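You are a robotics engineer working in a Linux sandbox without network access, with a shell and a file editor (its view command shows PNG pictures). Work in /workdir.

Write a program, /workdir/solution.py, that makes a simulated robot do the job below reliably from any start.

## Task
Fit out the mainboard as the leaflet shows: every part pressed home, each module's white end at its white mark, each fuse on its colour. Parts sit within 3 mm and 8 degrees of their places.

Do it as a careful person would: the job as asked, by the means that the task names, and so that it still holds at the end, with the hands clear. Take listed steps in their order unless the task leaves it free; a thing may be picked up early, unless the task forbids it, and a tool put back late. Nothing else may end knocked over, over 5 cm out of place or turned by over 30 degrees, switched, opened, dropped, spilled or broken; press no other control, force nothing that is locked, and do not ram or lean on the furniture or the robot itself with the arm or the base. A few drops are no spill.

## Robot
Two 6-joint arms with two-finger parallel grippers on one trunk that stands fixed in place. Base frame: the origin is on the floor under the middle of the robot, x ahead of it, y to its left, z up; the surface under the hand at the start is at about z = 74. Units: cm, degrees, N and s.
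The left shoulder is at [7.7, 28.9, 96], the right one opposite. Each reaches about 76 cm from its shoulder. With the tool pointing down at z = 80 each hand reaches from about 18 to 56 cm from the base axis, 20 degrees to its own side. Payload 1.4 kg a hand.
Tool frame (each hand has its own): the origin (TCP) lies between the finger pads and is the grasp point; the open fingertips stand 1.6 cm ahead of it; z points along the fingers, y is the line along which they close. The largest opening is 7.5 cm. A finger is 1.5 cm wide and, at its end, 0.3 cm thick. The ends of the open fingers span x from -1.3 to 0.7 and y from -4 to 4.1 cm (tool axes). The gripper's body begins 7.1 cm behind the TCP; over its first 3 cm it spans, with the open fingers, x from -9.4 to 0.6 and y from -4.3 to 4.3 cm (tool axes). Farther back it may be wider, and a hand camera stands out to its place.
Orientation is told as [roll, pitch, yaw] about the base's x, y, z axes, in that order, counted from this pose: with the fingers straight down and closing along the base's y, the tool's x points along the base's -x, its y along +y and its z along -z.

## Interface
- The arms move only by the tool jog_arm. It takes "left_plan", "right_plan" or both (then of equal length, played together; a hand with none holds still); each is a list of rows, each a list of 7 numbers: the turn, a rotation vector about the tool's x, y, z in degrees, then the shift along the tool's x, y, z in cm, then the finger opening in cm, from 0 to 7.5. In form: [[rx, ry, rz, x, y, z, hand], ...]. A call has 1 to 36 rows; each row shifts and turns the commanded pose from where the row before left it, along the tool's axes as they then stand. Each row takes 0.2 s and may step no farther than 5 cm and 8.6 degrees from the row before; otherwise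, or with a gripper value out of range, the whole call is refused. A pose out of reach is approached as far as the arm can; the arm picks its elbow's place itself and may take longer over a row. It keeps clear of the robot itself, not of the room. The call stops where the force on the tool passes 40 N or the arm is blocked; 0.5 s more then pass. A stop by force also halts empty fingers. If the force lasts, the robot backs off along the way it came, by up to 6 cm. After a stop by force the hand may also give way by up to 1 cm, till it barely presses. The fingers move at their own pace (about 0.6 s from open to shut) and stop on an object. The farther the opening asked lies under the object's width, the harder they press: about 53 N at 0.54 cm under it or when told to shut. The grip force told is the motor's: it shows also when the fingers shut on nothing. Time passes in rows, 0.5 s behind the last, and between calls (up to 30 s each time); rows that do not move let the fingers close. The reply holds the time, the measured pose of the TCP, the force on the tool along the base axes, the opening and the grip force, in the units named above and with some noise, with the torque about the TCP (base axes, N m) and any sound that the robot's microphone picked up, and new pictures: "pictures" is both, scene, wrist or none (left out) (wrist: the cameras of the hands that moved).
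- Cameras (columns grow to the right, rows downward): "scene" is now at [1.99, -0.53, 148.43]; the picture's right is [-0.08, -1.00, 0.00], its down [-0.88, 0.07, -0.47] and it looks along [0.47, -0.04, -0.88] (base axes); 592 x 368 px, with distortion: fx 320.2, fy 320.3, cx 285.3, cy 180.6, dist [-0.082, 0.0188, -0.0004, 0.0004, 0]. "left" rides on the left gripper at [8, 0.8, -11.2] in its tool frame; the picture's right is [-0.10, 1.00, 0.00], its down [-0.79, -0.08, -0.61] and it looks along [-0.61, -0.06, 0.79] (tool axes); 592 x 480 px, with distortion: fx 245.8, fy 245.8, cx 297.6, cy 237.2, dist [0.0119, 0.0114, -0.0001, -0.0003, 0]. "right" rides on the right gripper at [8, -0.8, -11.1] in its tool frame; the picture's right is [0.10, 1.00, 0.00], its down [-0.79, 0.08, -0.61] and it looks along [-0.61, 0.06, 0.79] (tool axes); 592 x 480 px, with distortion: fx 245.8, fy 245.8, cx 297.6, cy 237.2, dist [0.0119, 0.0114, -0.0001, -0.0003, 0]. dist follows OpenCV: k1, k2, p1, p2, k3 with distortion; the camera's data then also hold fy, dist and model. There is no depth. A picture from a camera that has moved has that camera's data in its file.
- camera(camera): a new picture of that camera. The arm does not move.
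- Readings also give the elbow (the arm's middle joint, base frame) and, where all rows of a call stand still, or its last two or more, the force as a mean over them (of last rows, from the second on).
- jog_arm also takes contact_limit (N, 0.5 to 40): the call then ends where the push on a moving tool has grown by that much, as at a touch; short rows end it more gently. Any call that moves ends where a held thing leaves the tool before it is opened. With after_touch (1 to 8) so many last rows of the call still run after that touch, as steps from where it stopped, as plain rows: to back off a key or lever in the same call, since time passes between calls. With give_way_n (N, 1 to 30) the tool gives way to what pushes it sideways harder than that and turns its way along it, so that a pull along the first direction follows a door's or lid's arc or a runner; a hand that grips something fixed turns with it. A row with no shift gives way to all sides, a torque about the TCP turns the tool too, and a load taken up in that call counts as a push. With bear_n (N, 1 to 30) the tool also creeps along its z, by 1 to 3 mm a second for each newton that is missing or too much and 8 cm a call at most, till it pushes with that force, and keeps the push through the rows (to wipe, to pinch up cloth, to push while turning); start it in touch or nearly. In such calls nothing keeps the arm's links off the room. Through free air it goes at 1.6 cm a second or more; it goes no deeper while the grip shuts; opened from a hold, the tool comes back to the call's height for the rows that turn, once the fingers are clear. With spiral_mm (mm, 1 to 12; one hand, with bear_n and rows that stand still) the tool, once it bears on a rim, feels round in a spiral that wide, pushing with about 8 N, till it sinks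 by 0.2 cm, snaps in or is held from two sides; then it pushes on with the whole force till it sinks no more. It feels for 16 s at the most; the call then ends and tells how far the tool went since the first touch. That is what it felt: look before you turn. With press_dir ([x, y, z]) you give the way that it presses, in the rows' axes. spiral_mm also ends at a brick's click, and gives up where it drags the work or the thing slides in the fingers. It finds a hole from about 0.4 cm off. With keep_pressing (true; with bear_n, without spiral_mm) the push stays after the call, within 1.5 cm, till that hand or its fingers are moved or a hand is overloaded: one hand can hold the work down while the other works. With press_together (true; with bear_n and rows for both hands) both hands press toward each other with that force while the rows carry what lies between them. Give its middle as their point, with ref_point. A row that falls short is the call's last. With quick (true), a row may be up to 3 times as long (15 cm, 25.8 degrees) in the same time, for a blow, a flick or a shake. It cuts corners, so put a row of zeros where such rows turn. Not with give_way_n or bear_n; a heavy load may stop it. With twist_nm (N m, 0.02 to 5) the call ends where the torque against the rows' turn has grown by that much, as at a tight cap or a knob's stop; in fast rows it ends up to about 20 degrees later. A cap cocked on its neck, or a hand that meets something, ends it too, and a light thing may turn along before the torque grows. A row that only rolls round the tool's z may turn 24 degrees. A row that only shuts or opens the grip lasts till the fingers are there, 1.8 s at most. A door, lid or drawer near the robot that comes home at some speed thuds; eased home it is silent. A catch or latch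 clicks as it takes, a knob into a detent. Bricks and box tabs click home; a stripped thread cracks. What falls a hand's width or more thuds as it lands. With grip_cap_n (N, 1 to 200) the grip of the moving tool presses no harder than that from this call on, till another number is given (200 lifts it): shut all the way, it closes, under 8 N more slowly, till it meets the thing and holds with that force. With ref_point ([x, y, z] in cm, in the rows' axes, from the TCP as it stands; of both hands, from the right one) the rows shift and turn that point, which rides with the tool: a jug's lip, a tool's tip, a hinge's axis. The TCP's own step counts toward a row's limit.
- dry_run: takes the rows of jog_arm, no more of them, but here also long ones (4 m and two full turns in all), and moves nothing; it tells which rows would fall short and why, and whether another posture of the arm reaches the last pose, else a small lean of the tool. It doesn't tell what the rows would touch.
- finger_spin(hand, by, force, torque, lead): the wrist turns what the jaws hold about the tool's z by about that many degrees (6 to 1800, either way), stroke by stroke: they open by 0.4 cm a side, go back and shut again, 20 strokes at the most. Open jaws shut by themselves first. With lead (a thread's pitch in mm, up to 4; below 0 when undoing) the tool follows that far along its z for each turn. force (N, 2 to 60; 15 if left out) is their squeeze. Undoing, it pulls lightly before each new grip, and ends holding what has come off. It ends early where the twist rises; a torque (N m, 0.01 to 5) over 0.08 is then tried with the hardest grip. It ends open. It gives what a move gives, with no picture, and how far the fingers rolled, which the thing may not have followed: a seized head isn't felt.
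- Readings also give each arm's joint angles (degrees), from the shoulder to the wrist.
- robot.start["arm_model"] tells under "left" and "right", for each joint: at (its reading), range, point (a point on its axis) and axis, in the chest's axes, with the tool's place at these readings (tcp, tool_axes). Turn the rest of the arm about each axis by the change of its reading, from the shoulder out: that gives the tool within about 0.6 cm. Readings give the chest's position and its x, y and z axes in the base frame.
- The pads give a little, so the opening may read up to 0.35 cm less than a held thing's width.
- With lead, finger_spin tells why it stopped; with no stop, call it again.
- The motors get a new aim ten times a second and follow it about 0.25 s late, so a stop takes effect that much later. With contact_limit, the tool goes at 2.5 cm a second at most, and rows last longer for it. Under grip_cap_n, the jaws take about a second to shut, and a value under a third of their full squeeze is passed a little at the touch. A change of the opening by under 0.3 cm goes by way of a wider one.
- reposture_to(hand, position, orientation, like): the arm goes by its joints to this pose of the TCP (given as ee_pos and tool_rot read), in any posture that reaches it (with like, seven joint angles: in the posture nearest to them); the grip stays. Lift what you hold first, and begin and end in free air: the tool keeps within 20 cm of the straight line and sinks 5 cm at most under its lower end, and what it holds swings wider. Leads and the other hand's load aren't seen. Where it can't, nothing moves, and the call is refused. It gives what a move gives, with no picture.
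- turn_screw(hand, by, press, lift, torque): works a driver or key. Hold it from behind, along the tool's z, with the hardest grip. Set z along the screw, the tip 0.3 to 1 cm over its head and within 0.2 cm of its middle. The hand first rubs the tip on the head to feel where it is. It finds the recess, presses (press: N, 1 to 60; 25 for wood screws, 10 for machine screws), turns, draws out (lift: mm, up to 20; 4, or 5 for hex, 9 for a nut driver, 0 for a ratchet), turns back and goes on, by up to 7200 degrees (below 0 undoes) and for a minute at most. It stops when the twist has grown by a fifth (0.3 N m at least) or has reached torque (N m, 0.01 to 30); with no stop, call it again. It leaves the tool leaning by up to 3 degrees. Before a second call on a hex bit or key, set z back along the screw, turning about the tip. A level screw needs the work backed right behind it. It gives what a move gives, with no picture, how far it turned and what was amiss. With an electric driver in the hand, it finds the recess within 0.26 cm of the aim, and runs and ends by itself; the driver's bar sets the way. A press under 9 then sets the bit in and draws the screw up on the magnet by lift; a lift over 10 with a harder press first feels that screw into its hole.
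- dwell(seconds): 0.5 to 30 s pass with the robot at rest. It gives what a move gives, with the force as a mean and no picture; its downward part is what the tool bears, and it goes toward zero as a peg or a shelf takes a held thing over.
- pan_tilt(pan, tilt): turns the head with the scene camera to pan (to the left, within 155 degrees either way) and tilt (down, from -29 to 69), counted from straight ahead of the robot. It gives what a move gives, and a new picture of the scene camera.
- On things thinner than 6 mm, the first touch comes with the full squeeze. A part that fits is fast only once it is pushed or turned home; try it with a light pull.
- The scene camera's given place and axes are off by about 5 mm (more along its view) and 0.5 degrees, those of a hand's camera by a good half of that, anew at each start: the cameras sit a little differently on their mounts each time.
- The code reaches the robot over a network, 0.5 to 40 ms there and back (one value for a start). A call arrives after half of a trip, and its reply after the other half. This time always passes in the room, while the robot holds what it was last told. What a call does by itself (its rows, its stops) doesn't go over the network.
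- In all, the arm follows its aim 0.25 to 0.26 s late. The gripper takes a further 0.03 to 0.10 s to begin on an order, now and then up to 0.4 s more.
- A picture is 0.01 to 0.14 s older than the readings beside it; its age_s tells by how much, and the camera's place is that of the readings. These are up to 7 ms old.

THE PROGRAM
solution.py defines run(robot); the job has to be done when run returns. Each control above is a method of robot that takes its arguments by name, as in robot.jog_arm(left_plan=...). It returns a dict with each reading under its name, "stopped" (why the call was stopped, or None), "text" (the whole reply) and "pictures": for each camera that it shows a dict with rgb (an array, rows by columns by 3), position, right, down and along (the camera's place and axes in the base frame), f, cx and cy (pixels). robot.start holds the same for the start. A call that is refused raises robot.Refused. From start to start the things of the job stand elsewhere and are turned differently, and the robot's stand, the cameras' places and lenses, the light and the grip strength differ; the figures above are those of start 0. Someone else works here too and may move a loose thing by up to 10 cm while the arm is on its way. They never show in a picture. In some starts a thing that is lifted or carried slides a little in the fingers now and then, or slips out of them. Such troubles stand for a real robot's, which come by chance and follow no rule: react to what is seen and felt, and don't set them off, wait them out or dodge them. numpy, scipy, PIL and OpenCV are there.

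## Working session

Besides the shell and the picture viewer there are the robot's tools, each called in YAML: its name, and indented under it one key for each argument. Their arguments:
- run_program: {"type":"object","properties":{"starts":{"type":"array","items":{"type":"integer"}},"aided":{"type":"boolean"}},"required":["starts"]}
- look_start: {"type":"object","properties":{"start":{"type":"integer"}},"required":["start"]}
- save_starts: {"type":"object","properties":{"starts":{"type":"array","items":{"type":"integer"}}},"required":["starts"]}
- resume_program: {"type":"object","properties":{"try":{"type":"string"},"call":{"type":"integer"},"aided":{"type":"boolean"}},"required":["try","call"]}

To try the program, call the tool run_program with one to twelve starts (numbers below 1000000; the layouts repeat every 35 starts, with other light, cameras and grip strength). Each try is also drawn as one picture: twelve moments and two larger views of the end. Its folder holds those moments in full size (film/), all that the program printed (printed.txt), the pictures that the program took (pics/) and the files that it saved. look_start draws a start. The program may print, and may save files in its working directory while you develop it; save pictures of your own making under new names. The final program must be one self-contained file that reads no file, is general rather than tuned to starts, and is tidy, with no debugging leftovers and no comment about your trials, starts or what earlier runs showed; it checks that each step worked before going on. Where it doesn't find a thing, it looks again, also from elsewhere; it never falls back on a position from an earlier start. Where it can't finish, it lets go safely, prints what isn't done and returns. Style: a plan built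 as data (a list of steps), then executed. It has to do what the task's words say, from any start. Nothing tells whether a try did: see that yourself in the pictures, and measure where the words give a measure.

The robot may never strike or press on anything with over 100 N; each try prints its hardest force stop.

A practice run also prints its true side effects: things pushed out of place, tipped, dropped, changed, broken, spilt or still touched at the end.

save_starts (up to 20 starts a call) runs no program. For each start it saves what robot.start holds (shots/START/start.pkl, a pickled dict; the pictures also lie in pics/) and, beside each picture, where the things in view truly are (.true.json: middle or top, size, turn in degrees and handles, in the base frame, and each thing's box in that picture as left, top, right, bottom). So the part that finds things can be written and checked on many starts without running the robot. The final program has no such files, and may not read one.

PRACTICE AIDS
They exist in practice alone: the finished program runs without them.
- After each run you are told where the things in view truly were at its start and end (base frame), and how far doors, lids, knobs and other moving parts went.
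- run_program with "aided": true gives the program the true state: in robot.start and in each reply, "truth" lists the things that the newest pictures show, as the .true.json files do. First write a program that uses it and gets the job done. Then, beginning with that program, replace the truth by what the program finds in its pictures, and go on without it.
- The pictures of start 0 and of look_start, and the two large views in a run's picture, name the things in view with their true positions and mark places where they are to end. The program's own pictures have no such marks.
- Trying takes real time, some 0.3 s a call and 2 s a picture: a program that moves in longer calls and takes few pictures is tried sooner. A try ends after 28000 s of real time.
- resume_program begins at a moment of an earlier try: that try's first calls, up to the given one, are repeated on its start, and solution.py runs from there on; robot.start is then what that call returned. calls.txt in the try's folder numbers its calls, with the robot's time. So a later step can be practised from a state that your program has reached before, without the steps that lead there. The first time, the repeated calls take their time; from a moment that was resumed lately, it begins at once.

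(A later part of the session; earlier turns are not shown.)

View /workdir/v/a.png

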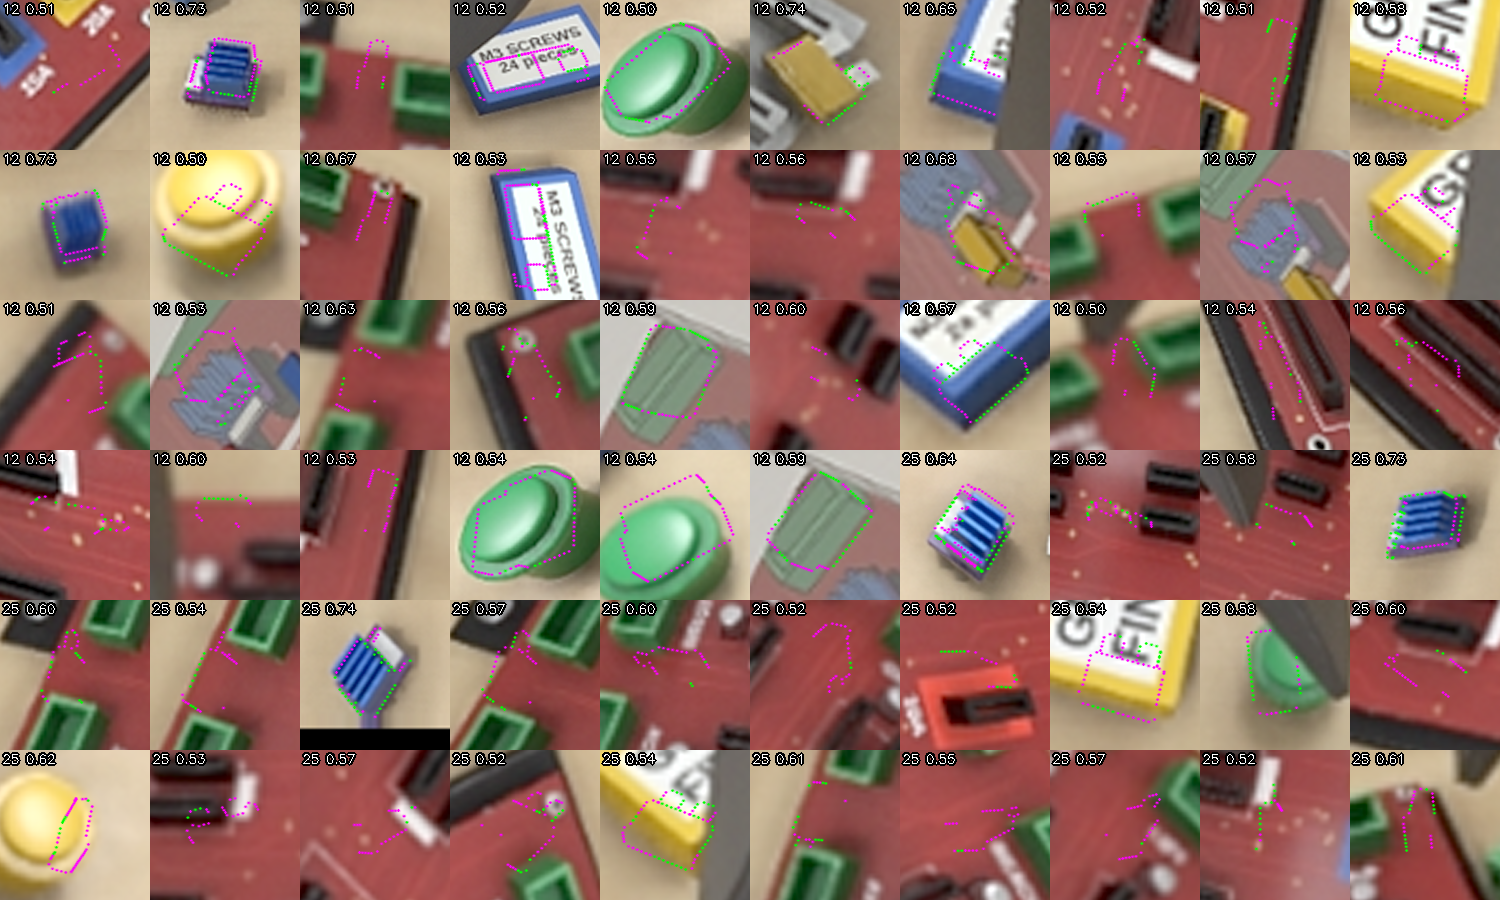

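```bash
cd /workdir; wc -l src/*.py; cat src/s1_geom.py src/s2_shapes.py
```

```text
   82 src/s1_geom.py
  175 src/s2_shapes.py
  364 src/s3_vision.py
  237 src/s4_arm.py
  145 src/s5_plan.py
  218 src/s6_bench.py
  232 src/s7_job.py
 1453 total
"""Fit out the mainboard as its leaflet shows.

The hand cameras find the board and the loose parts by matching box models to the pictures, and
the board doubles as the target on which the arms' joint errors are measured.  Each part is picked
up, set down and gripped anew if no single grip serves both the table and the socket, lined up over
its socket by sight, pressed home and checked.  Lengths are in cm; poses are 4 x 4 matrices.
"""
import itertools
from dataclasses import dataclass, field

import cv2
import numpy as np
from scipy.linalg import block_diag
from scipy.ndimage import maximum_filter1d
from scipy.optimize import least_squares
from scipy.spatial import ConvexHull
from scipy.spatial.transform import Rotation
import sys; sys.path.insert(0, '/workdir'); from dbg import P, Rec, snap, dump, true_near, LAST; G = globals()  #D

# ------------------------------------------------------------------------------------- geometry

X, Y, Z = np.eye(3)
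TOOL_DOWN = np.diag([-1.0, 1.0, -1.0])
TABLE = 74.0


def turn(vector):
    """The rotation matrix of a rotation vector given in degrees."""
    return cv2.Rodrigues(np.radians(np.asarray(vector, float)))[0]


def turn_of(matrix):
    """The rotation vector, in degrees, of a rotation matrix."""
    return Rotation.from_matrix(matrix[:3, :3]).as_rotvec(degrees=True)


def frame(position=(0, 0, 0), rotation=np.eye(3)):
    pose = np.eye(4)
    pose[:3, :3], pose[:3, 3] = rotation, position
    return pose


def inverse(pose):
    return frame(-pose[:3, 3] @ pose[:3, :3], pose[:3, :3].T)


def carry(pose, points):
    return np.asarray(points, float) @ pose[:3, :3].T + pose[:3, 3]


def carry_all(poses, points):
    """The same points under each of a stack of poses."""
    return points @ poses[:, :3, :3].transpose(0, 2, 1) + poses[:, None, :3, 3]


def shifted(pose, shift):
    return frame(shift) @ pose


def nudge(twist):
    """The pose of a small shift (cm) and turn (degrees), six numbers in all."""
    return frame(twist[:3], turn(twist[3:6]))


def twist_between(a, b):
    """The shift and the turn, along the base's axes, that lead from pose a to pose b."""
    return np.r_[b[:3, 3] - a[:3, 3], turn_of(b[:3, :3] @ a[:3, :3].T)]


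def norm(vectors):
    return np.linalg.norm(vectors, axis=-1)


def unit(vectors):
    return vectors / (norm(vectors)[..., None] + 1e-12)


def squared_up(matrix):
    left, _, right = np.linalg.svd(matrix)
    return left @ right


# --------------------------------------------------------------------------------------- shapes

PALETTE = {
    "table": (185, 160, 120), "black": (27, 25, 24), "finger": (48, 45, 42), "grey": (82, 82, 82),
    "white": (200, 196, 188), "pin": (105, 88, 58), "pcb": (105, 32, 38), "red": (185, 42, 38),
    "yellow": (190, 148, 25), "green": (58, 132, 70), "blue": (34, 62, 138), "sky": (62, 122, 190),
    "purple": (58, 32, 76),
}
PAINT = {name: number for number, name in enumerate(PALETTE)}
COLOURS = np.array(list(PALETTE.values()), float)

CUBE = np.array(list(itertools.product((0, 1), repeat=3)))
CUBE_FACES = [(0, 1, 3, 2), (4, 6, 7, 5), (0, 4, 5, 1), (2, 3, 7, 6), (0, 2, 6, 4), (1, 5, 7, 3)]
CUBE_EDGES = [(a, a | bit) for bit in (4, 2, 1) for a in range(8) if not a & bit]


def box(paint, size, z, at=(0, 0)):
    """A solid of the given length and width, between two heights."""
    low = np.array([at[0] - size[0] / 2, at[1] - size[1] / 2, z[0]])
    return PAINT[paint], low + CUBE * [size[0], size[1], z[1] - z[0]]


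def pair(paint, size, z, spacing, at=(0, 0)):
    return [box(paint, size, z, (at[0], at[1] + side * spacing / 2)) for side in (-1, 1)]


class Shape:
    """A rigid thing made of painted six-sided convex solids."""

    def __init__(self, solids, pitch=0.13):
        self.paints = np.array([paint for paint, _ in solids])
        self.corners = np.array([corners for _, corners in solids])
        self.points = self.corners.reshape(-1, 3)
        self.low, self.high = self.points.min(0), self.points.max(0)
        self.middle, self.radius = (self.low + self.high) / 2, norm(self.high - self.low) / 2
        self.faces = self.corners[:, CUBE_FACES]
        normals = unit(np.cross(self.faces[:, :, 2] - self.faces[:, :, 0], self.faces[:, :, 3] - self.faces[:, :, 1]))
        outward = self.faces.mean(2) - self.corners.mean(1)[:, None]
        self.normals = normals * np.sign((normals * outward).sum(2))[..., None]
        self.offsets = np.einsum("sfk,sck->sfc", self.normals, self.corners).max(2)
        spots, ways = [], []
        for a, b in self.corners[:, CUBE_EDGES].reshape(-1, 2, 3):
            length = norm(b - a)
            if length > 0.09:
                count = max(1, round((length - 0.12) / pitch))
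                spots += [a + unit(b - a) * (0.06 + (length - 0.12) * (k + 0.5) / count) for k in range(count)]
                ways += [unit(b - a)] * count
        self.edge_points, self.edge_ways = np.array(spots), np.array(ways)

    def cast(self, eye, rays):
        """How many ray lengths from the eye each ray meets the shape, and on which paint."""
        reach, paint = np.full(len(rays), np.inf), np.zeros(len(rays), int)
        near = norm(np.cross(unit(rays), self.middle - eye)) < self.radius
        slope = self.normals.transpose(1, 0, 2).astype("f4") @ rays[near].T.astype("f4") + np.float32(1e-12)
        steps = (self.offsets - self.normals @ eye).T[..., None].astype("f4") / slope
        enter = np.where(slope < 0, steps, -np.inf).max(0)
        enter[(enter > np.where(slope > 0, steps, np.inf).min(0)) | (enter < 0)] = np.inf
        reach[near], paint[near] = enter.min(0), self.paints[enter.argmin(0)]
        return reach, paint


# A finger's cross-sections along the tool's z: z, least x, most x, inner y and outer y past half the opening.
FINGER = [(1.6, -0.72, 0.56, 0.0, 0.26), (-1.18, -2.96, 0.63, 0.06, 0.7),
          (-4.0, -5.63, 0.6, 0.27, 1.91), (-6.5, -8.5, 0.6, 0.27, 2.6)]
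FINGERTIPS = np.array([[-0.72, 0, 1.6], [0.56, 0, 1.6]])
PALM = Shape([box("finger", (10.6, 15.0), (-11.0, -6.0), (-4.3, 0))], pitch=20)
HAND = Shape([box("finger", (10.0, 9.0), (-11.0, -7.1), (-4.4, 0)), box("finger", (7.0, 7.0), (-19.0, -11.0), (-4.4, 0)),
              box("finger", (2.8, 3.0), (-13.5, -10.3), (8.6, 0)), box("finger", (7.0, 2.0), (-12.8, -11.2), (4.0, 0))], pitch=1.5)
PLINTH = Shape([box("finger", (36.0, 124.0), (TABLE, 85.6))], pitch=200)  # what the arms stand on, in the base frame


def fingers(gap, pitch=0.13):
    return Shape([(PAINT["finger"], np.array([[ends[k][1 + i], side * (gap / 2 + ends[k][3 + j]), ends[k][0]]
                                              for i, j, k in CUBE]))
                  for side in (-1, 1) for ends in zip(FINGER, FINGER[1:])], pitch)


# The board's frame lies on the table under its middle: x toward the green sockets, y along their row.
DECK = 1.35
AXES_Y = (8.0, 4.0, 0.0, -4.0, -8.0)
FUSE_Y = {"red": -4.4, "blue": -6.7, "yellow": -9.0}
RELAY_X = (-2.3, -5.6)


def board_solids():
    def strips(length, spacing, at):
        return pair("black", (length, 0.48), (DECK, DECK + 0.77), spacing, at)

    def mark(paint, size, at):
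        return box(paint, size, (DECK, DECK + 0.01), at)

    solids = [box("black", (15.55, 22.15), (0, 0.42)), box("pcb", (14.4, 21.0), (DECK - 0.16, DECK)),
              *[box("black", (2.4, 2.4), (0, 0.17), (x, 0)) for x in (-8.8, 8.8)],
              *strips(3.94, 1.55, (-4.0, 8.5)), mark("white", (0.43, 1.22), (-6.5, 8.5)),
              *strips(1.44, 2.2, (-4.2, 4.3)), mark("white", (0.43, 1.22), (-6.0, 4.3))]
    for y in AXES_Y:
        solids += [box("green", (1.23, 2.2), (DECK, DECK + 1.0), (5.55, y)),
                   *strips(2.24, 1.3, (1.2, y)), mark("white", (0.43, 1.22), (-0.245, y))]
    for x in RELAY_X:
        solids += strips(1.34, 1.2, (x, -0.5))
    for colour, y in FUSE_Y.items():
        solids += [mark(colour, (2.9, 1.6), (-4.0, y)), box("black", (1.94, 0.64), (DECK, DECK + 0.8), (-4.0, y))]
    return solids


BOARD = Shape(board_solids(), pitch=0.3)
RACK_Y = (-3.35, 0.0, 3.35)
RACK = Shape([box("white", (3.12, 9.85), (0.25, 0.4)), *[box("white", (1.94, 0.64), (0.4, 1.19), (0, y)) for y in RACK_Y],
              *[box("black", (1.55, 0.24), (1.19, 1.2), (0, y)) for y in RACK_Y]], pitch=0.25)


@dataclass(eq=False)
class Kind:
    """A sort of part.  Its frame lies under its middle, at the tips of its pins, and is parallel
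    to the board's once it is seated; a module's white end is its -x end."""
    name: str
    shape: Shape
    hue: str          # the paint that gives it away
    keyed: bool       # whether it has a white end that must face the mark
    rim: float        # height of its socket's rim over the table
    depth: float      # how far it sinks into the socket
    grip: tuple       # the point to take between the pads
    widths: tuple     # its size along x and y at that point
    lowest: float     # how far down the fingertips reach when they take it upright


def fuse(colour):
    return Kind(f"{colour} fuse", Shape([
        box(colour, (1.9, 0.6), (1.7, 1.9)), box(colour, (1.82, 0.42), (0.63, 1.7)),
        *[box("white", (0.51, 0.08), (0, 0.63), (x, 0)) for x in (-0.46, 0.46)]]),
        colour, False, DECK + 0.8, 0.63, (0, 0, 1.6), (1.9, 0.6), 0.75)


SCREEN = Kind("screen module", Shape([
    box("blue", (2.8, 2.8), (0.84, 1.0)), box("black", (1.86, 2.55), (1.0, 1.4), (0.21, 0)),
    box("white", (0.4, 1.15), (1.0, 1.15), (-1.09, 0)), *pair("black", (1.25, 0.25), (0.6, 0.84), 2.2),
    *pair("pin", (1.05, 0.1), (0, 0.6), 2.2)]),
    "blue", True, DECK + 0.77, 0.6, (0, 0, 0.92), (2.8, 2.8), 0.45)
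PROCESSOR = Kind("processor module", Shape([
    box("blue", (4.4, 1.78), (0.84, 1.0)), box("grey", (2.0, 1.45), (1.0, 1.32), (0.62, 0)),
    box("white", (0.78, 0.78), (1.0, 1.4), (-1.83, 0)), *pair("black", (3.74, 0.25), (0.6, 0.84), 1.52),
    *pair("pin", (3.6, 0.1), (0, 0.6), 1.52)]),
    "blue", True, DECK + 0.77, 0.6, (0, 0, 0.92), (4.4, 1.78), 0.45)
DRIVER = Kind("driver module", Shape([
    box("purple", (2.05, 1.5), (0.88, 1.04)), box("blue", (1.23, 1.24), (1.04, 1.32), (0.26, 0)),
    *[box("blue", (1.23, 0.1), (1.32, 2.26), (0.26, 0.285 * k)) for k in range(-2, 3)],
    box("white", (0.45, 1.05), (1.04, 1.22), (-0.73, 0)), *pair("black", (1.96, 0.23), (0.62, 0.88), 1.27),
    *pair("pin", (1.85, 0.1), (0, 0.62), 1.27)]),
    "blue", True, DECK + 0.77, 0.6, (0.2, 0, 1.65), (1.23, 1.24), 1.35)
RELAY = Kind("relay", Shape([box("sky", (1.5, 1.9), (0.58, 2.15)), *pair("pin", (1.0, 0.1), (0, 0.58), 1.2)]),
             "sky", False, DECK + 0.77, 0.58, (0, 0, 1.4), (1.5, 1.9), 0.9)
PLUG = Kind("terminal plug", Shape([box("green", (1.27, 2.1), (0.83, 2.0)), box("green", (0.9, 1.83), (0, 0.83))]),
            "green", False, DECK + 1.0, 0.83, (0, 0, 1.45), (1.27, 2.1), 1.05)
FUSES = {colour: fuse(colour) for colour in FUSE_Y}
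KINDS = [SCREEN, PROCESSOR, DRIVER, RELAY, PLUG, *FUSES.values()]


def resting_poses(shape):
    """The poses, over the origin of a level surface, in which a shape lies firmly; upright first."""
    volumes = np.prod(shape.corners[:, 7] - shape.corners[:, 0], axis=1)
    weight_centre = volumes @ shape.corners.mean(1) / volumes.sum()
    poses = []
    for plane in np.unique(ConvexHull(shape.points).equations.round(5), axis=0):
        rotation = Rotation.align_vectors([-Z], [plane[:3]])[0].as_matrix()
        points = (shape.points - weight_centre) @ rotation.T
        foot = points[points[:, 2] < points[:, 2].min() + 1e-3, :2]
        if -ConvexHull(foot).equations[:, 2].max() > 0.2 * -points[:, 2].min():
            pose = frame(-(rotation @ shape.middle), rotation)
            poses.append(shifted(pose, -Z * carry(pose, shape.points)[:, 2].min()))
    return sorted(poses, key=lambda pose: -pose[2, 2])


RESTS = {kind: resting_poses(kind.shape) for kind in KINDS}
```

```bash
cd /workdir; cat src/s3_vision.py
```

```text
# --------------------------------------------------------------------------------------- vision

def tint(rgb):
    """Colours as two log ratios and a log brightness, scaled by how much each varies on one surface."""
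    red, green, blue = np.moveaxis(np.log(np.asarray(rgb, float) + 10), -1, 0)
    return np.stack([(red - green) / 0.085, (blue - green) / 0.11, (red + green + blue) / 3 / 0.22], -1)


def likeness_table():
    """For every colour of a 64-step cube, how well each paint explains it, in shade or in glare."""
    cube = tint(np.stack(np.meshgrid(*[np.arange(2, 256, 4)] * 3, indexing="ij"), -1)).astype("f4")
    table = np.zeros((*cube.shape[:3], len(COLOURS)), "f4")
    for name, paint in PAINT.items():
        glares = (0, 25) if name in ("table", "white") else (0, 10, 22) if name in ("black", "finger") else (0, 12, 28, 50, 80)
        shades = (0.6, 0.8, 1.0, 1.3) if name == "white" else (0.3, 0.42, 0.56, 0.75, 1.0, 1.3)
        looks = tint([np.minimum(COLOURS[paint] * shade + glare * shade ** 0.5, 255) for shade in shades for glare in glares])
        distance = np.min([((cube - look.astype("f4")) ** 2).sum(-1) for look in looks], 0)
        table[..., paint] = 1 / (1 + (distance / 4) ** 2)
    return table


LIKENESS = likeness_table()


def plainness(rays):
    return (-unit(rays)[..., 2] / 0.25 - 2).clip(0, 1) * (22 / norm(rays)).clip(0, 1.2) ** 2


class View:
    """A picture without its lens distortion and colour cast, and where it was taken from."""

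    def __init__(self, picture, pose, hand=()):
        self.pose, self.own_hand = pose, [(shape, inverse(pose) @ its_pose) for shape, its_pose in hand]
        self.f, self.centre = picture["f"], np.array([picture["cx"], picture["cy"]])
        self.size = np.array(picture["rgb"].shape[1::-1])
        lens = np.array([[self.f, 0, picture["cx"]], [0, picture.get("fy", self.f), picture["cy"]], [0, 0, 1]])
        ideal = np.array([[self.f, 0, picture["cx"]], [0, self.f, picture["cy"]], [0, 0, 1]])
        maps = cv2.initUndistortRectifyMap(lens, np.array(picture.get("dist", [0] * 5), float), None, ideal,
                                           tuple(self.size), cv2.CV_32FC1)
        self.rgb = cv2.remap(picture["rgb"].astype("f4"), *maps, cv2.INTER_CUBIC, None, cv2.BORDER_REPLICATE)
        self.covered = self.mask([corners for shape, its_pose in hand for corners in carry(its_pose, shape.corners)], 3)
        self.covered |= ~self.holds(np.dstack(maps), 0)
        self.balance()

    def balance(self):
        """Scale the colours so that the bare table, the warmest of the wide pale surfaces, has its usual one."""
        pixels = np.moveaxis(np.indices(self.size)[:, ::4, ::4], 0, -1)
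        below = (norm(self.on_level(pixels, TABLE)[..., :2] - [45, 0]) < 45).T
        colours = self.rgb[::4, ::4][below & ~self.covered[::4, ::4]]
        red, green, blue = colours.T
        woody = colours[(red > 0.98 * green) & (red < 1.4 * green) & (blue < 0.87 * red) & (blue > 0.48 * green) & (green > 55)]
        if len(woody) > 200:
            warmth = np.log(woody[:, 0] / woody[:, 2])
            wood = np.median(woody[abs(warmth - np.percentile(warmth, 75)) < 0.08], 0)
            self.rgb *= (COLOURS[PAINT["table"]] / wood).astype("f4")

    @property
    def hand(self):
        return [(shape, self.pose @ pose) for shape, pose in self.own_hand]

    @property
    def eye(self):
        return self.pose[:3, 3]

    def project(self, points):
        local = (np.asarray(points, float) - self.eye) @ self.pose[:3, :3]
        return self.centre + self.f * local[..., :2] / np.maximum(local[..., 2:], 0.2), local[..., 2]

    def outline(self, points):
        return cv2.convexHull(self.project(points)[0].round().astype("i4"))

    def rays(self, pixels):
        flat = (np.asarray(pixels, float) - self.centre) / self.f
        return np.concatenate([flat, np.ones_like(flat[..., :1])], -1) @ self.pose[:3, :3].T

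    def on_level(self, pixels, height):
        """Where the rays of some pixels come down to a height."""
        rays = self.rays(pixels)
        return self.eye + rays * (height - self.eye[2]) / np.minimum(rays[..., 2:], -1e-3)

    def merit(self, points):
        """How well points show: 1 from 22 cm and steeply above, less from farther and flatter."""
        return plainness(points - self.eye) * self.sees(points, 12)

    def holds(self, pixels, margin=4):
        return ((pixels > margin) & (pixels < self.size - 1 - margin)).all(-1)

    def sees(self, points, margin=4):
        """Whether points are in the picture and not behind the hand."""
        pixels, depth = self.project(points)
        columns, rows = np.moveaxis(np.clip(pixels, 0, self.size - 1).astype(int), -1, 0)
        return self.holds(pixels, margin) & (depth > 2) & ~self.covered[rows, columns]

    def mask(self, solids, margin):
        """Where some convex solids appear, widened by so many pixels."""
        mask = np.zeros(self.rgb.shape[:2], "u1")
        for corners in solids:
            if self.project(corners)[1].max() > 1:
                cv2.fillConvexPoly(mask, self.outline(corners), 1)
        return cv2.dilate(mask, cv2.getStructuringElement(cv2.MORPH_ELLIPSE, (2 * margin + 1,) * 2)) > 0

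    def shows_table(self, points, things):
        """Whether the rays through points end on the bare table or on one of some known things."""
        red, green, blue = np.log(cv2.GaussianBlur(self.rgb, (0, 0), 1).clip(0) + 10).transpose(2, 0, 1)
        woody = (abs(red - blue - 0.43) < 0.2) & (abs(red - green - 0.34 * (red - blue)) < 0.06) & (green > np.log(80))
        _, labels, stats, _ = cv2.connectedComponentsWithStats(cv2.morphologyEx(woody.astype("u1"), cv2.MORPH_OPEN, np.ones((3, 3))))
        bare = (labels > 0) & (stats[labels, cv2.CC_STAT_AREA] > 300)
        bare |= self.mask([corners for shape, pose in things for corners in carry(pose, shape.corners)], 5)
        columns, rows = np.moveaxis(np.clip(self.project(points)[0], 0, self.size - 1).astype(int), -1, 0)
        return self.sees(points) & bare[rows, columns]

    def blobs(self, paints, things, height):
        """The middle, at a height, and the area of each patch of some paints that no known thing accounts for."""
        likeness = LIKENESS[tuple(np.moveaxis(np.clip(self.rgb // 4, 0, 63).astype(int), -1, 0))]
        plain = likeness[..., PAINT["table"]]
        for paint in {paint for shape, _ in things for paint in shape.paints}:
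            solids = [corners for shape, pose in things for corners in carry(pose, shape.corners[shape.paints == paint])]
            plain = np.maximum(plain, self.mask(solids, 3) * likeness[..., paint] * 1.3)
        odd = likeness[..., [PAINT[paint] for paint in paints]].max(-1) > np.maximum(0.4, plain)
        odd = cv2.morphologyEx((odd & ~self.covered).astype("u1"), cv2.MORPH_OPEN, np.ones((2, 2)))
        _, _, stats, middles = cv2.connectedComponentsWithStats(cv2.morphologyEx(odd, cv2.MORPH_CLOSE, np.ones((7, 7))))
        spots = self.on_level(middles[1:], height)
        return zip(spots, stats[1:, cv2.CC_STAT_AREA] * (self.project(spots)[1] / self.f) ** 2 / norm(self.rays(middles[1:])))

    def likeness(self, pixels):
        """How well each paint explains the colours at a grid of pixels; nothing where they are hidden."""
        grid = np.asarray(pixels, "f4")
        rgb = cv2.remap(self.rgb, grid, None, cv2.INTER_LINEAR)
        shown = cv2.remap((~self.covered).astype("u1"), grid, None, cv2.INTER_NEAREST)
        return LIKENESS[tuple(np.moveaxis(np.clip(rgb // 4, 0, 63).astype(int), -1, 0))] * shown[..., None]


def cast(things, eye, rays):
    """Like Shape.cast for a list of (shape, pose); what hits none of them sees the table."""
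    reach, paint = np.full(len(rays), np.inf), np.full(len(rays), PAINT["table"])
    for shape, pose in things:
        its_reach, its_paint = shape.cast(carry(inverse(pose), eye), rays @ pose[:3, :3])
        paint = np.where(its_reach < reach, its_paint, paint)
        reach = np.minimum(reach, its_reach)
    return reach, paint


@dataclass
class Edges:
    """Where a picture shows the edges of a model, measured across each edge in pixels."""
    index: np.ndarray
    offset: np.ndarray
    weight: np.ndarray
    slopes: np.ndarray  # the offset that each part of a twist of the model, and a blur bias, explains


def find_edges(view, shape, pose, others, search):
    """Look up to `search` pixels to either side of each visible edge for its change of colour."""
    things, eye = [(shape, pose), *others, *view.hand], view.eye
    points = carry(pose, shape.edge_points)
    pixels, depth = view.project(points)
    index = np.flatnonzero(view.holds(pixels) & (depth > 2))
    index = index[cast(things, eye, points[index] - eye)[0] > 1 - 0.01 / depth[index]]
    rays = points[index] - eye
    across = np.cross(unit(rays), shape.edge_ways[index] @ pose[:3, :3].T)
    aside = unit(across) * depth[index, None] / view.f
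    sides = cast(things, eye, np.vstack([rays + k * aside for k in (-1.2, -0.5, -0.03, 0.03, 0.5, 1.2)]))[1].reshape(6, -1)
    keep = (sides[0] == sides[1]) & (sides[2] != sides[3]) & (sides[4] == sides[5]) & (sides[0] != sides[5])
    keep &= (sides != PAINT["pin"]).all(0) & (norm(across) > 0.3)
    index, across, sides = index[keep], unit(across[keep]), sides[:, keep]
    if not len(index):
        return Edges(index, np.zeros(0), np.zeros(0), np.zeros((0, 7)))
    gradient = (across @ view.pose[:3, :3])[:, :2]
    normal = unit(gradient)
    steps = np.arange(-search - 1.5, search + 1.51, 0.5)
    profile = 0
    for along in (-0.8, 0, 0.8):
        grid = (pixels[index] + along * normal[:, ::-1] * [1, -1])[:, None] + steps[:, None] * normal[:, None]
        profile = profile + cv2.remap(view.rgb, grid.astype("f4"), None, cv2.INTER_CUBIC, None, cv2.BORDER_REPLICATE) / 3
    expected = unit(COLOURS[sides[5]] - COLOURS[sides[0]])
    change = profile[:, 4:] - profile[:, :-4]
    response = (change * expected[:, None]).sum(2)
    inner, steps = response[:, 1:-1], steps[3:-3]
    peaks = (inner >= response[:, :-2]) & (inner > response[:, 2:]) & (inner > 6)
    merit = peaks * np.abs(inner) ** 1.5 / (norm(change)[:, 1:-1] + 1e-6) * np.exp(-0.5 * (steps / search) ** 2)
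    best, rows = merit.argmax(1), np.arange(len(index))
    before, peak, after = (response[rows, best + k] for k in range(3))
    found = merit.max(1) > 0
    offset = found * (steps[best] + 0.25 * (before - after) / np.minimum(before - 2 * peak + after, -1e-6))
    push = across @ pose[:3, :3] * (view.f / depth[index] / norm(gradient))[:, None]
    lever = np.radians(np.cross(shape.edge_points[index] - shape.middle, push))
    return Edges(index, offset, found * np.clip(peak / 30, 0, 1), np.c_[push, lever, expected.sum(1) / 3 ** 0.5])


@dataclass
class Fit:
    pose: np.ndarray
    share: float  # of the edge points in sight, the share that lies on an edge of the picture
    count: int
    shifts: np.ndarray  # how far from the pose each view has the shape


def fit(shape, pose, views, others=(), slack=None, searches=(4, 3, 2, 2), shifts=None):
    """Move a shape until its edges lie on those in the views.

    `slack` is the covariance (or the six deviations) of a twist about the shape's middle, along
    the base's axes, by which it may plausibly move.  Views that disagree a little on where things
    are each get a shift of their own, starting from the given `shifts`.
    """
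    slack = np.array([2, 2, 2, 10, 10, 10.0]) if slack is None else np.asarray(slack, float)
    slack = np.diag(slack ** 2) if slack.ndim == 1 else slack
    centre, drift = frame(shape.middle), 1e-4 if shifts is None else 0.25
    expected, shifts = pose @ centre, np.zeros((len(views), 3)) if shifts is None else shifts
    for search in searches:
        found = [find_edges(view, shape, shifted(pose, shift), others, search) for view, shift in zip(views, shifts)]
        offset, weight, slopes = (np.concatenate([getattr(e, k) for e in found]) for k in ("offset", "weight", "slopes"))
        slopes = np.c_[slopes, block_diag(*[e.slopes[:, :3] @ pose[:3, :3].T for e in found])]
        axes = np.kron(np.eye(2), pose[:3, :3])
        prior = block_diag(axes.T @ np.linalg.inv(slack) @ axes, 1 / 0.2 ** 2, np.eye(shifts.size) / drift ** 2)
        pull = prior @ np.r_[twist_between(pose @ centre, expected) @ axes, 0, -shifts.ravel()]
        step = np.zeros(len(prior))
        for scale in np.maximum(search / np.array([1.5, 2, 3, 4, 5, 6, 6]), 0.4):
            trust = weight / (1 + ((offset - slopes @ step) / scale) ** 2) / (1.5 * scale) ** 2
            step = np.linalg.solve(slopes.T @ (slopes * trust[:, None]) + prior, slopes.T @ (trust * offset) + pull)
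        pose, shifts = pose @ centre @ nudge(step) @ inverse(centre), shifts + step[7:].reshape(-1, 3)
    good = (weight > 0) & (np.abs(offset - slopes @ step) < 0.7)
    return Fit(pose, good.sum() / max(len(good), 1), good.sum(), shifts)


class Patch:
    """A piece of a view, on a coarse grid, in which poses of shapes are tried out by their colours."""

    def __init__(self, view, points, reach, others=(), cells=34):
        self.view = view
        pixels, depth = view.project(points)
        low, high = np.maximum(pixels.min(0), -40), np.minimum(pixels.max(0), view.size + 40)
        self.stride = max(0.8, np.sqrt(np.prod(np.maximum(high - low, 8))) / cells)
        self.margin = int(np.ceil(reach * view.f / max(depth.mean(), 5) / self.stride))
        counts = np.maximum((high - low) // self.stride, 2) + 2 * self.margin + 1
        grid = low + self.stride * (np.stack(np.meshgrid(*map(np.arange, counts)), -1) - self.margin)
        self.inner = (slice(self.margin, -self.margin),) * 2
        self.rays = view.rays(grid[self.inner])
        self.likeness = view.likeness(grid)
        self.shown = (self.likeness.sum(2) > 0).astype("f4")
        reach, behind = cast(others, view.eye, view.rays(grid).reshape(-1, 3))
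        plain = np.take_along_axis(self.likeness, behind.reshape(*grid.shape[:2], 1), 2)[..., 0]
        self.plain = np.maximum(plain, self.likeness[..., PAINT["table"]])

    def paints(self, shape, pose):
        return cast([(shape, pose)], self.view.eye, self.rays.reshape(-1, 3))[1].reshape(self.rays.shape[:2])

    def slide(self, shape, pose, weights=None):
        """Slide a pose sideways to where it best explains the patch; give its merit and the new pose."""
        paints = self.paints(shape, pose)
        merit = np.zeros((2 * self.margin + 1,) * 2, "f4")
        for paint in set(np.unique(paints)) - {PAINT["table"], PAINT["pin"]}:
            gain = (self.likeness[..., paint] - self.plain) * (weights or {}).get(paint, 1)
            merit += cv2.matchTemplate(gain, (paints == paint).astype("f4"), cv2.TM_CCORR)
        _, best, _, where = cv2.minMaxLoc(merit)
        middle = carry(pose, shape.middle)
        pixel = self.view.project(middle)[0] + (np.array(where) - self.margin) * self.stride
        return best * self.stride ** 2, shifted(pose, self.view.on_level(pixel, middle[2]) - middle)

    def agreement(self, shape, pose, hue):
        """From 0 to 1: how well a pose's colours match the patch, with none of its hue left over around it."""
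        paints = self.paints(shape, pose)
        likeness, plain, shown = self.likeness[self.inner], self.plain[self.inner], self.shown[self.inner]
        body = (paints != PAINT["table"]) & (paints != PAINT["pin"])
        weight = np.where(paints == PAINT["white"], 2, 1) * body * shown
        matched = np.take_along_axis(likeness, paints[..., None], 2)[..., 0]
        width = max(2, round(0.22 * np.sqrt(body.sum())))
        ring = cv2.dilate(body.astype("u1"), np.ones((2 * width + 1,) * 2)) > cv2.dilate(body.astype("u1"), np.ones((3, 3)))
        spill = (ring * np.clip(likeness[..., PAINT[hue]] - plain, 0, 1)).sum()
        return (weight * matched).sum() / (weight.sum() + 1.5 * spill + 0.5 * (body * (1 - shown)).sum() + 1)


def foot(shape, pose):
    return carry(pose, shape.points)[:, 2].min()


def spun(pose, shape, angle):
    """A pose turned about the vertical through the shape's middle."""
    middle = carry(pose, shape.middle)
    return frame(middle, turn(Z * angle)) @ frame(-middle) @ pose


def locate_board(view, pose, reach, angles=(0,), others=()):
    """Fit the board in a view from a guess that may be `reach` cm off."""
    accents = {PAINT[name]: 4 for name in ("green", "blue", "yellow", "red", "white")}
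    patch = Patch(view, carry(pose, BOARD.points), reach, cells=110)
    _, pose = max((patch.slide(BOARD, spun(pose, BOARD, angle), accents) for angle in angles), key=lambda m: m[0])
    slack = [2, 2, 1, 4, 4, 5] if view.own_hand else [2, 2, 0.3, 0.3, 0.3, 6]
    return fit(BOARD, pose, [view], others, slack, (10, 8, 6, 4, 3, 2, 2) if view.own_hand else (4, 3, 2, 2))


@dataclass(eq=False)
class Part:
    kind: Kind
    pose: np.ndarray
    quality: float = 1.0

    @property
    def middle(self):
        return carry(self.pose, self.kind.shape.middle)

    @property
    def thing(self):
        return self.kind.shape, self.pose


def around(shape, pose, margin):
    """The corners of a box that holds a shape with some margin."""
    return carry(pose, shape.middle + (shape.high - shape.low + 2 * margin) * (CUBE - 0.5))


def judge(view, kind, pose, others=()):
    """From 0 to 1: how well a part at a pose agrees with a view in its edges and in its colours."""
    edges = find_edges(view, kind.shape, pose, others, 2)
    good = ((edges.weight > 0) & (abs(edges.offset) < 0.8)).sum()
    colours = Patch(view, around(kind.shape, pose, 0.5), 0.01, others, 44).agreement(kind.shape, pose, kind.hue)
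    return float(np.sqrt(colours * good / max(len(edges.index), 18)))


def attitudes(kind, toppled, leaning):
    """Poses over the origin in which a part may be found, on the bare table or leaning on something."""
    rests = RESTS[kind] if toppled or kind in FUSES.values() else RESTS[kind][:1]
    rests = [rest for rest in rests if kind.keyed or rest[2, 0] + rest[2, 1] > -1e-3]
    if leaning:
        rests += [frame(rotation=turn(24 * turn(Z * angle)[0])) @ rest for angle in range(0, 360, 60) for rest in rests]
        rests += [np.eye(4)] if kind in FUSES.values() else []
    return [frame(-Z * foot(kind.shape, rest), turn(Z * angle)) @ rest for rest in rests
            for angle in range(0, 180 if not kind.keyed and abs(rest[2, 2]) > 0.99 else 360, 15)]


def identify(views, spot, guesses, others, leaning=False):
    """The part that best explains what some views, the best one first, show at a spot; or None.

    The guesses are pairs of a kind and a pose over the origin, which stands for the spot.
    """
    half = max(kind.shape.radius for kind, _ in guesses) + 0.2
    patch = Patch(views[0], spot + (CUBE - [0.5, 0.5, 0]) * [1.7 * half, 1.7 * half, 2.2], 1.3, others)
    ranked = sorted(((*patch.slide(kind.shape, shifted(pose, spot), {PAINT["white"]: 2}), kind) for kind, pose in guesses),
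                    key=lambda guess: -guess[0])
    slack, tried, parts = [0.6, 0.6, 0.6, 12, 12, 12] if leaning else [0.6, 0.6, 0.15, 1, 1, 10], [], []
    for merit, pose, kind in ranked:
        if merit <= 0.65 * max(ranked[0][0], 0) or len(tried) == (14 if leaning else 7):
            break
        if not any(kind is other and norm(turn_of(inverse(pose) @ its_pose)) < 20 for other, its_pose in tried):
            tried.append((kind, pose))
            pose = fit(kind.shape, pose, views[:1], others, slack, (4, 3, 2)).pose
            parts.append(Part(kind, pose, judge(views[0], kind, pose, others)))
    parts.sort(key=lambda part: -part.quality)
    if len(views) > 1:
        parts = [triangulate(views, part, others, slack) for part in parts[:4] if part.quality > 0.8 * parts[0].quality]
    return max(parts, key=lambda part: part.quality, default=None)


def triangulate(views, part, others, slack):
    """Fit a part that was found in one view to several."""
    shape = part.kind.shape
    places = np.array([carry(Patch(view, around(shape, part.pose, 0.2), 1.2, others).slide(shape, part.pose)[1], shape.middle)
                       for view in views])
    rays = unit(places - [view.eye for view in views])
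    across = np.eye(3) - rays[:, :, None] * rays[:, None]
    misses = across @ (places - part.middle)[..., None]
    move = np.linalg.solve(across.sum(0) + np.diag(0.25 / np.array(slack[:3])) ** 2, misses.sum(0))[:, 0]
    found = fit(shape, shifted(part.pose, move), views, others, slack, (3, 3, 2, 2), misses[..., 0] - across @ move)
    qualities = [judge(view, part.kind, shifted(found.pose, shift), others) for view, shift in zip(views, found.shifts)]
    return Part(part.kind, found.pose, np.mean(sorted(qualities)[-max(2, len(views) - 1):]))
```

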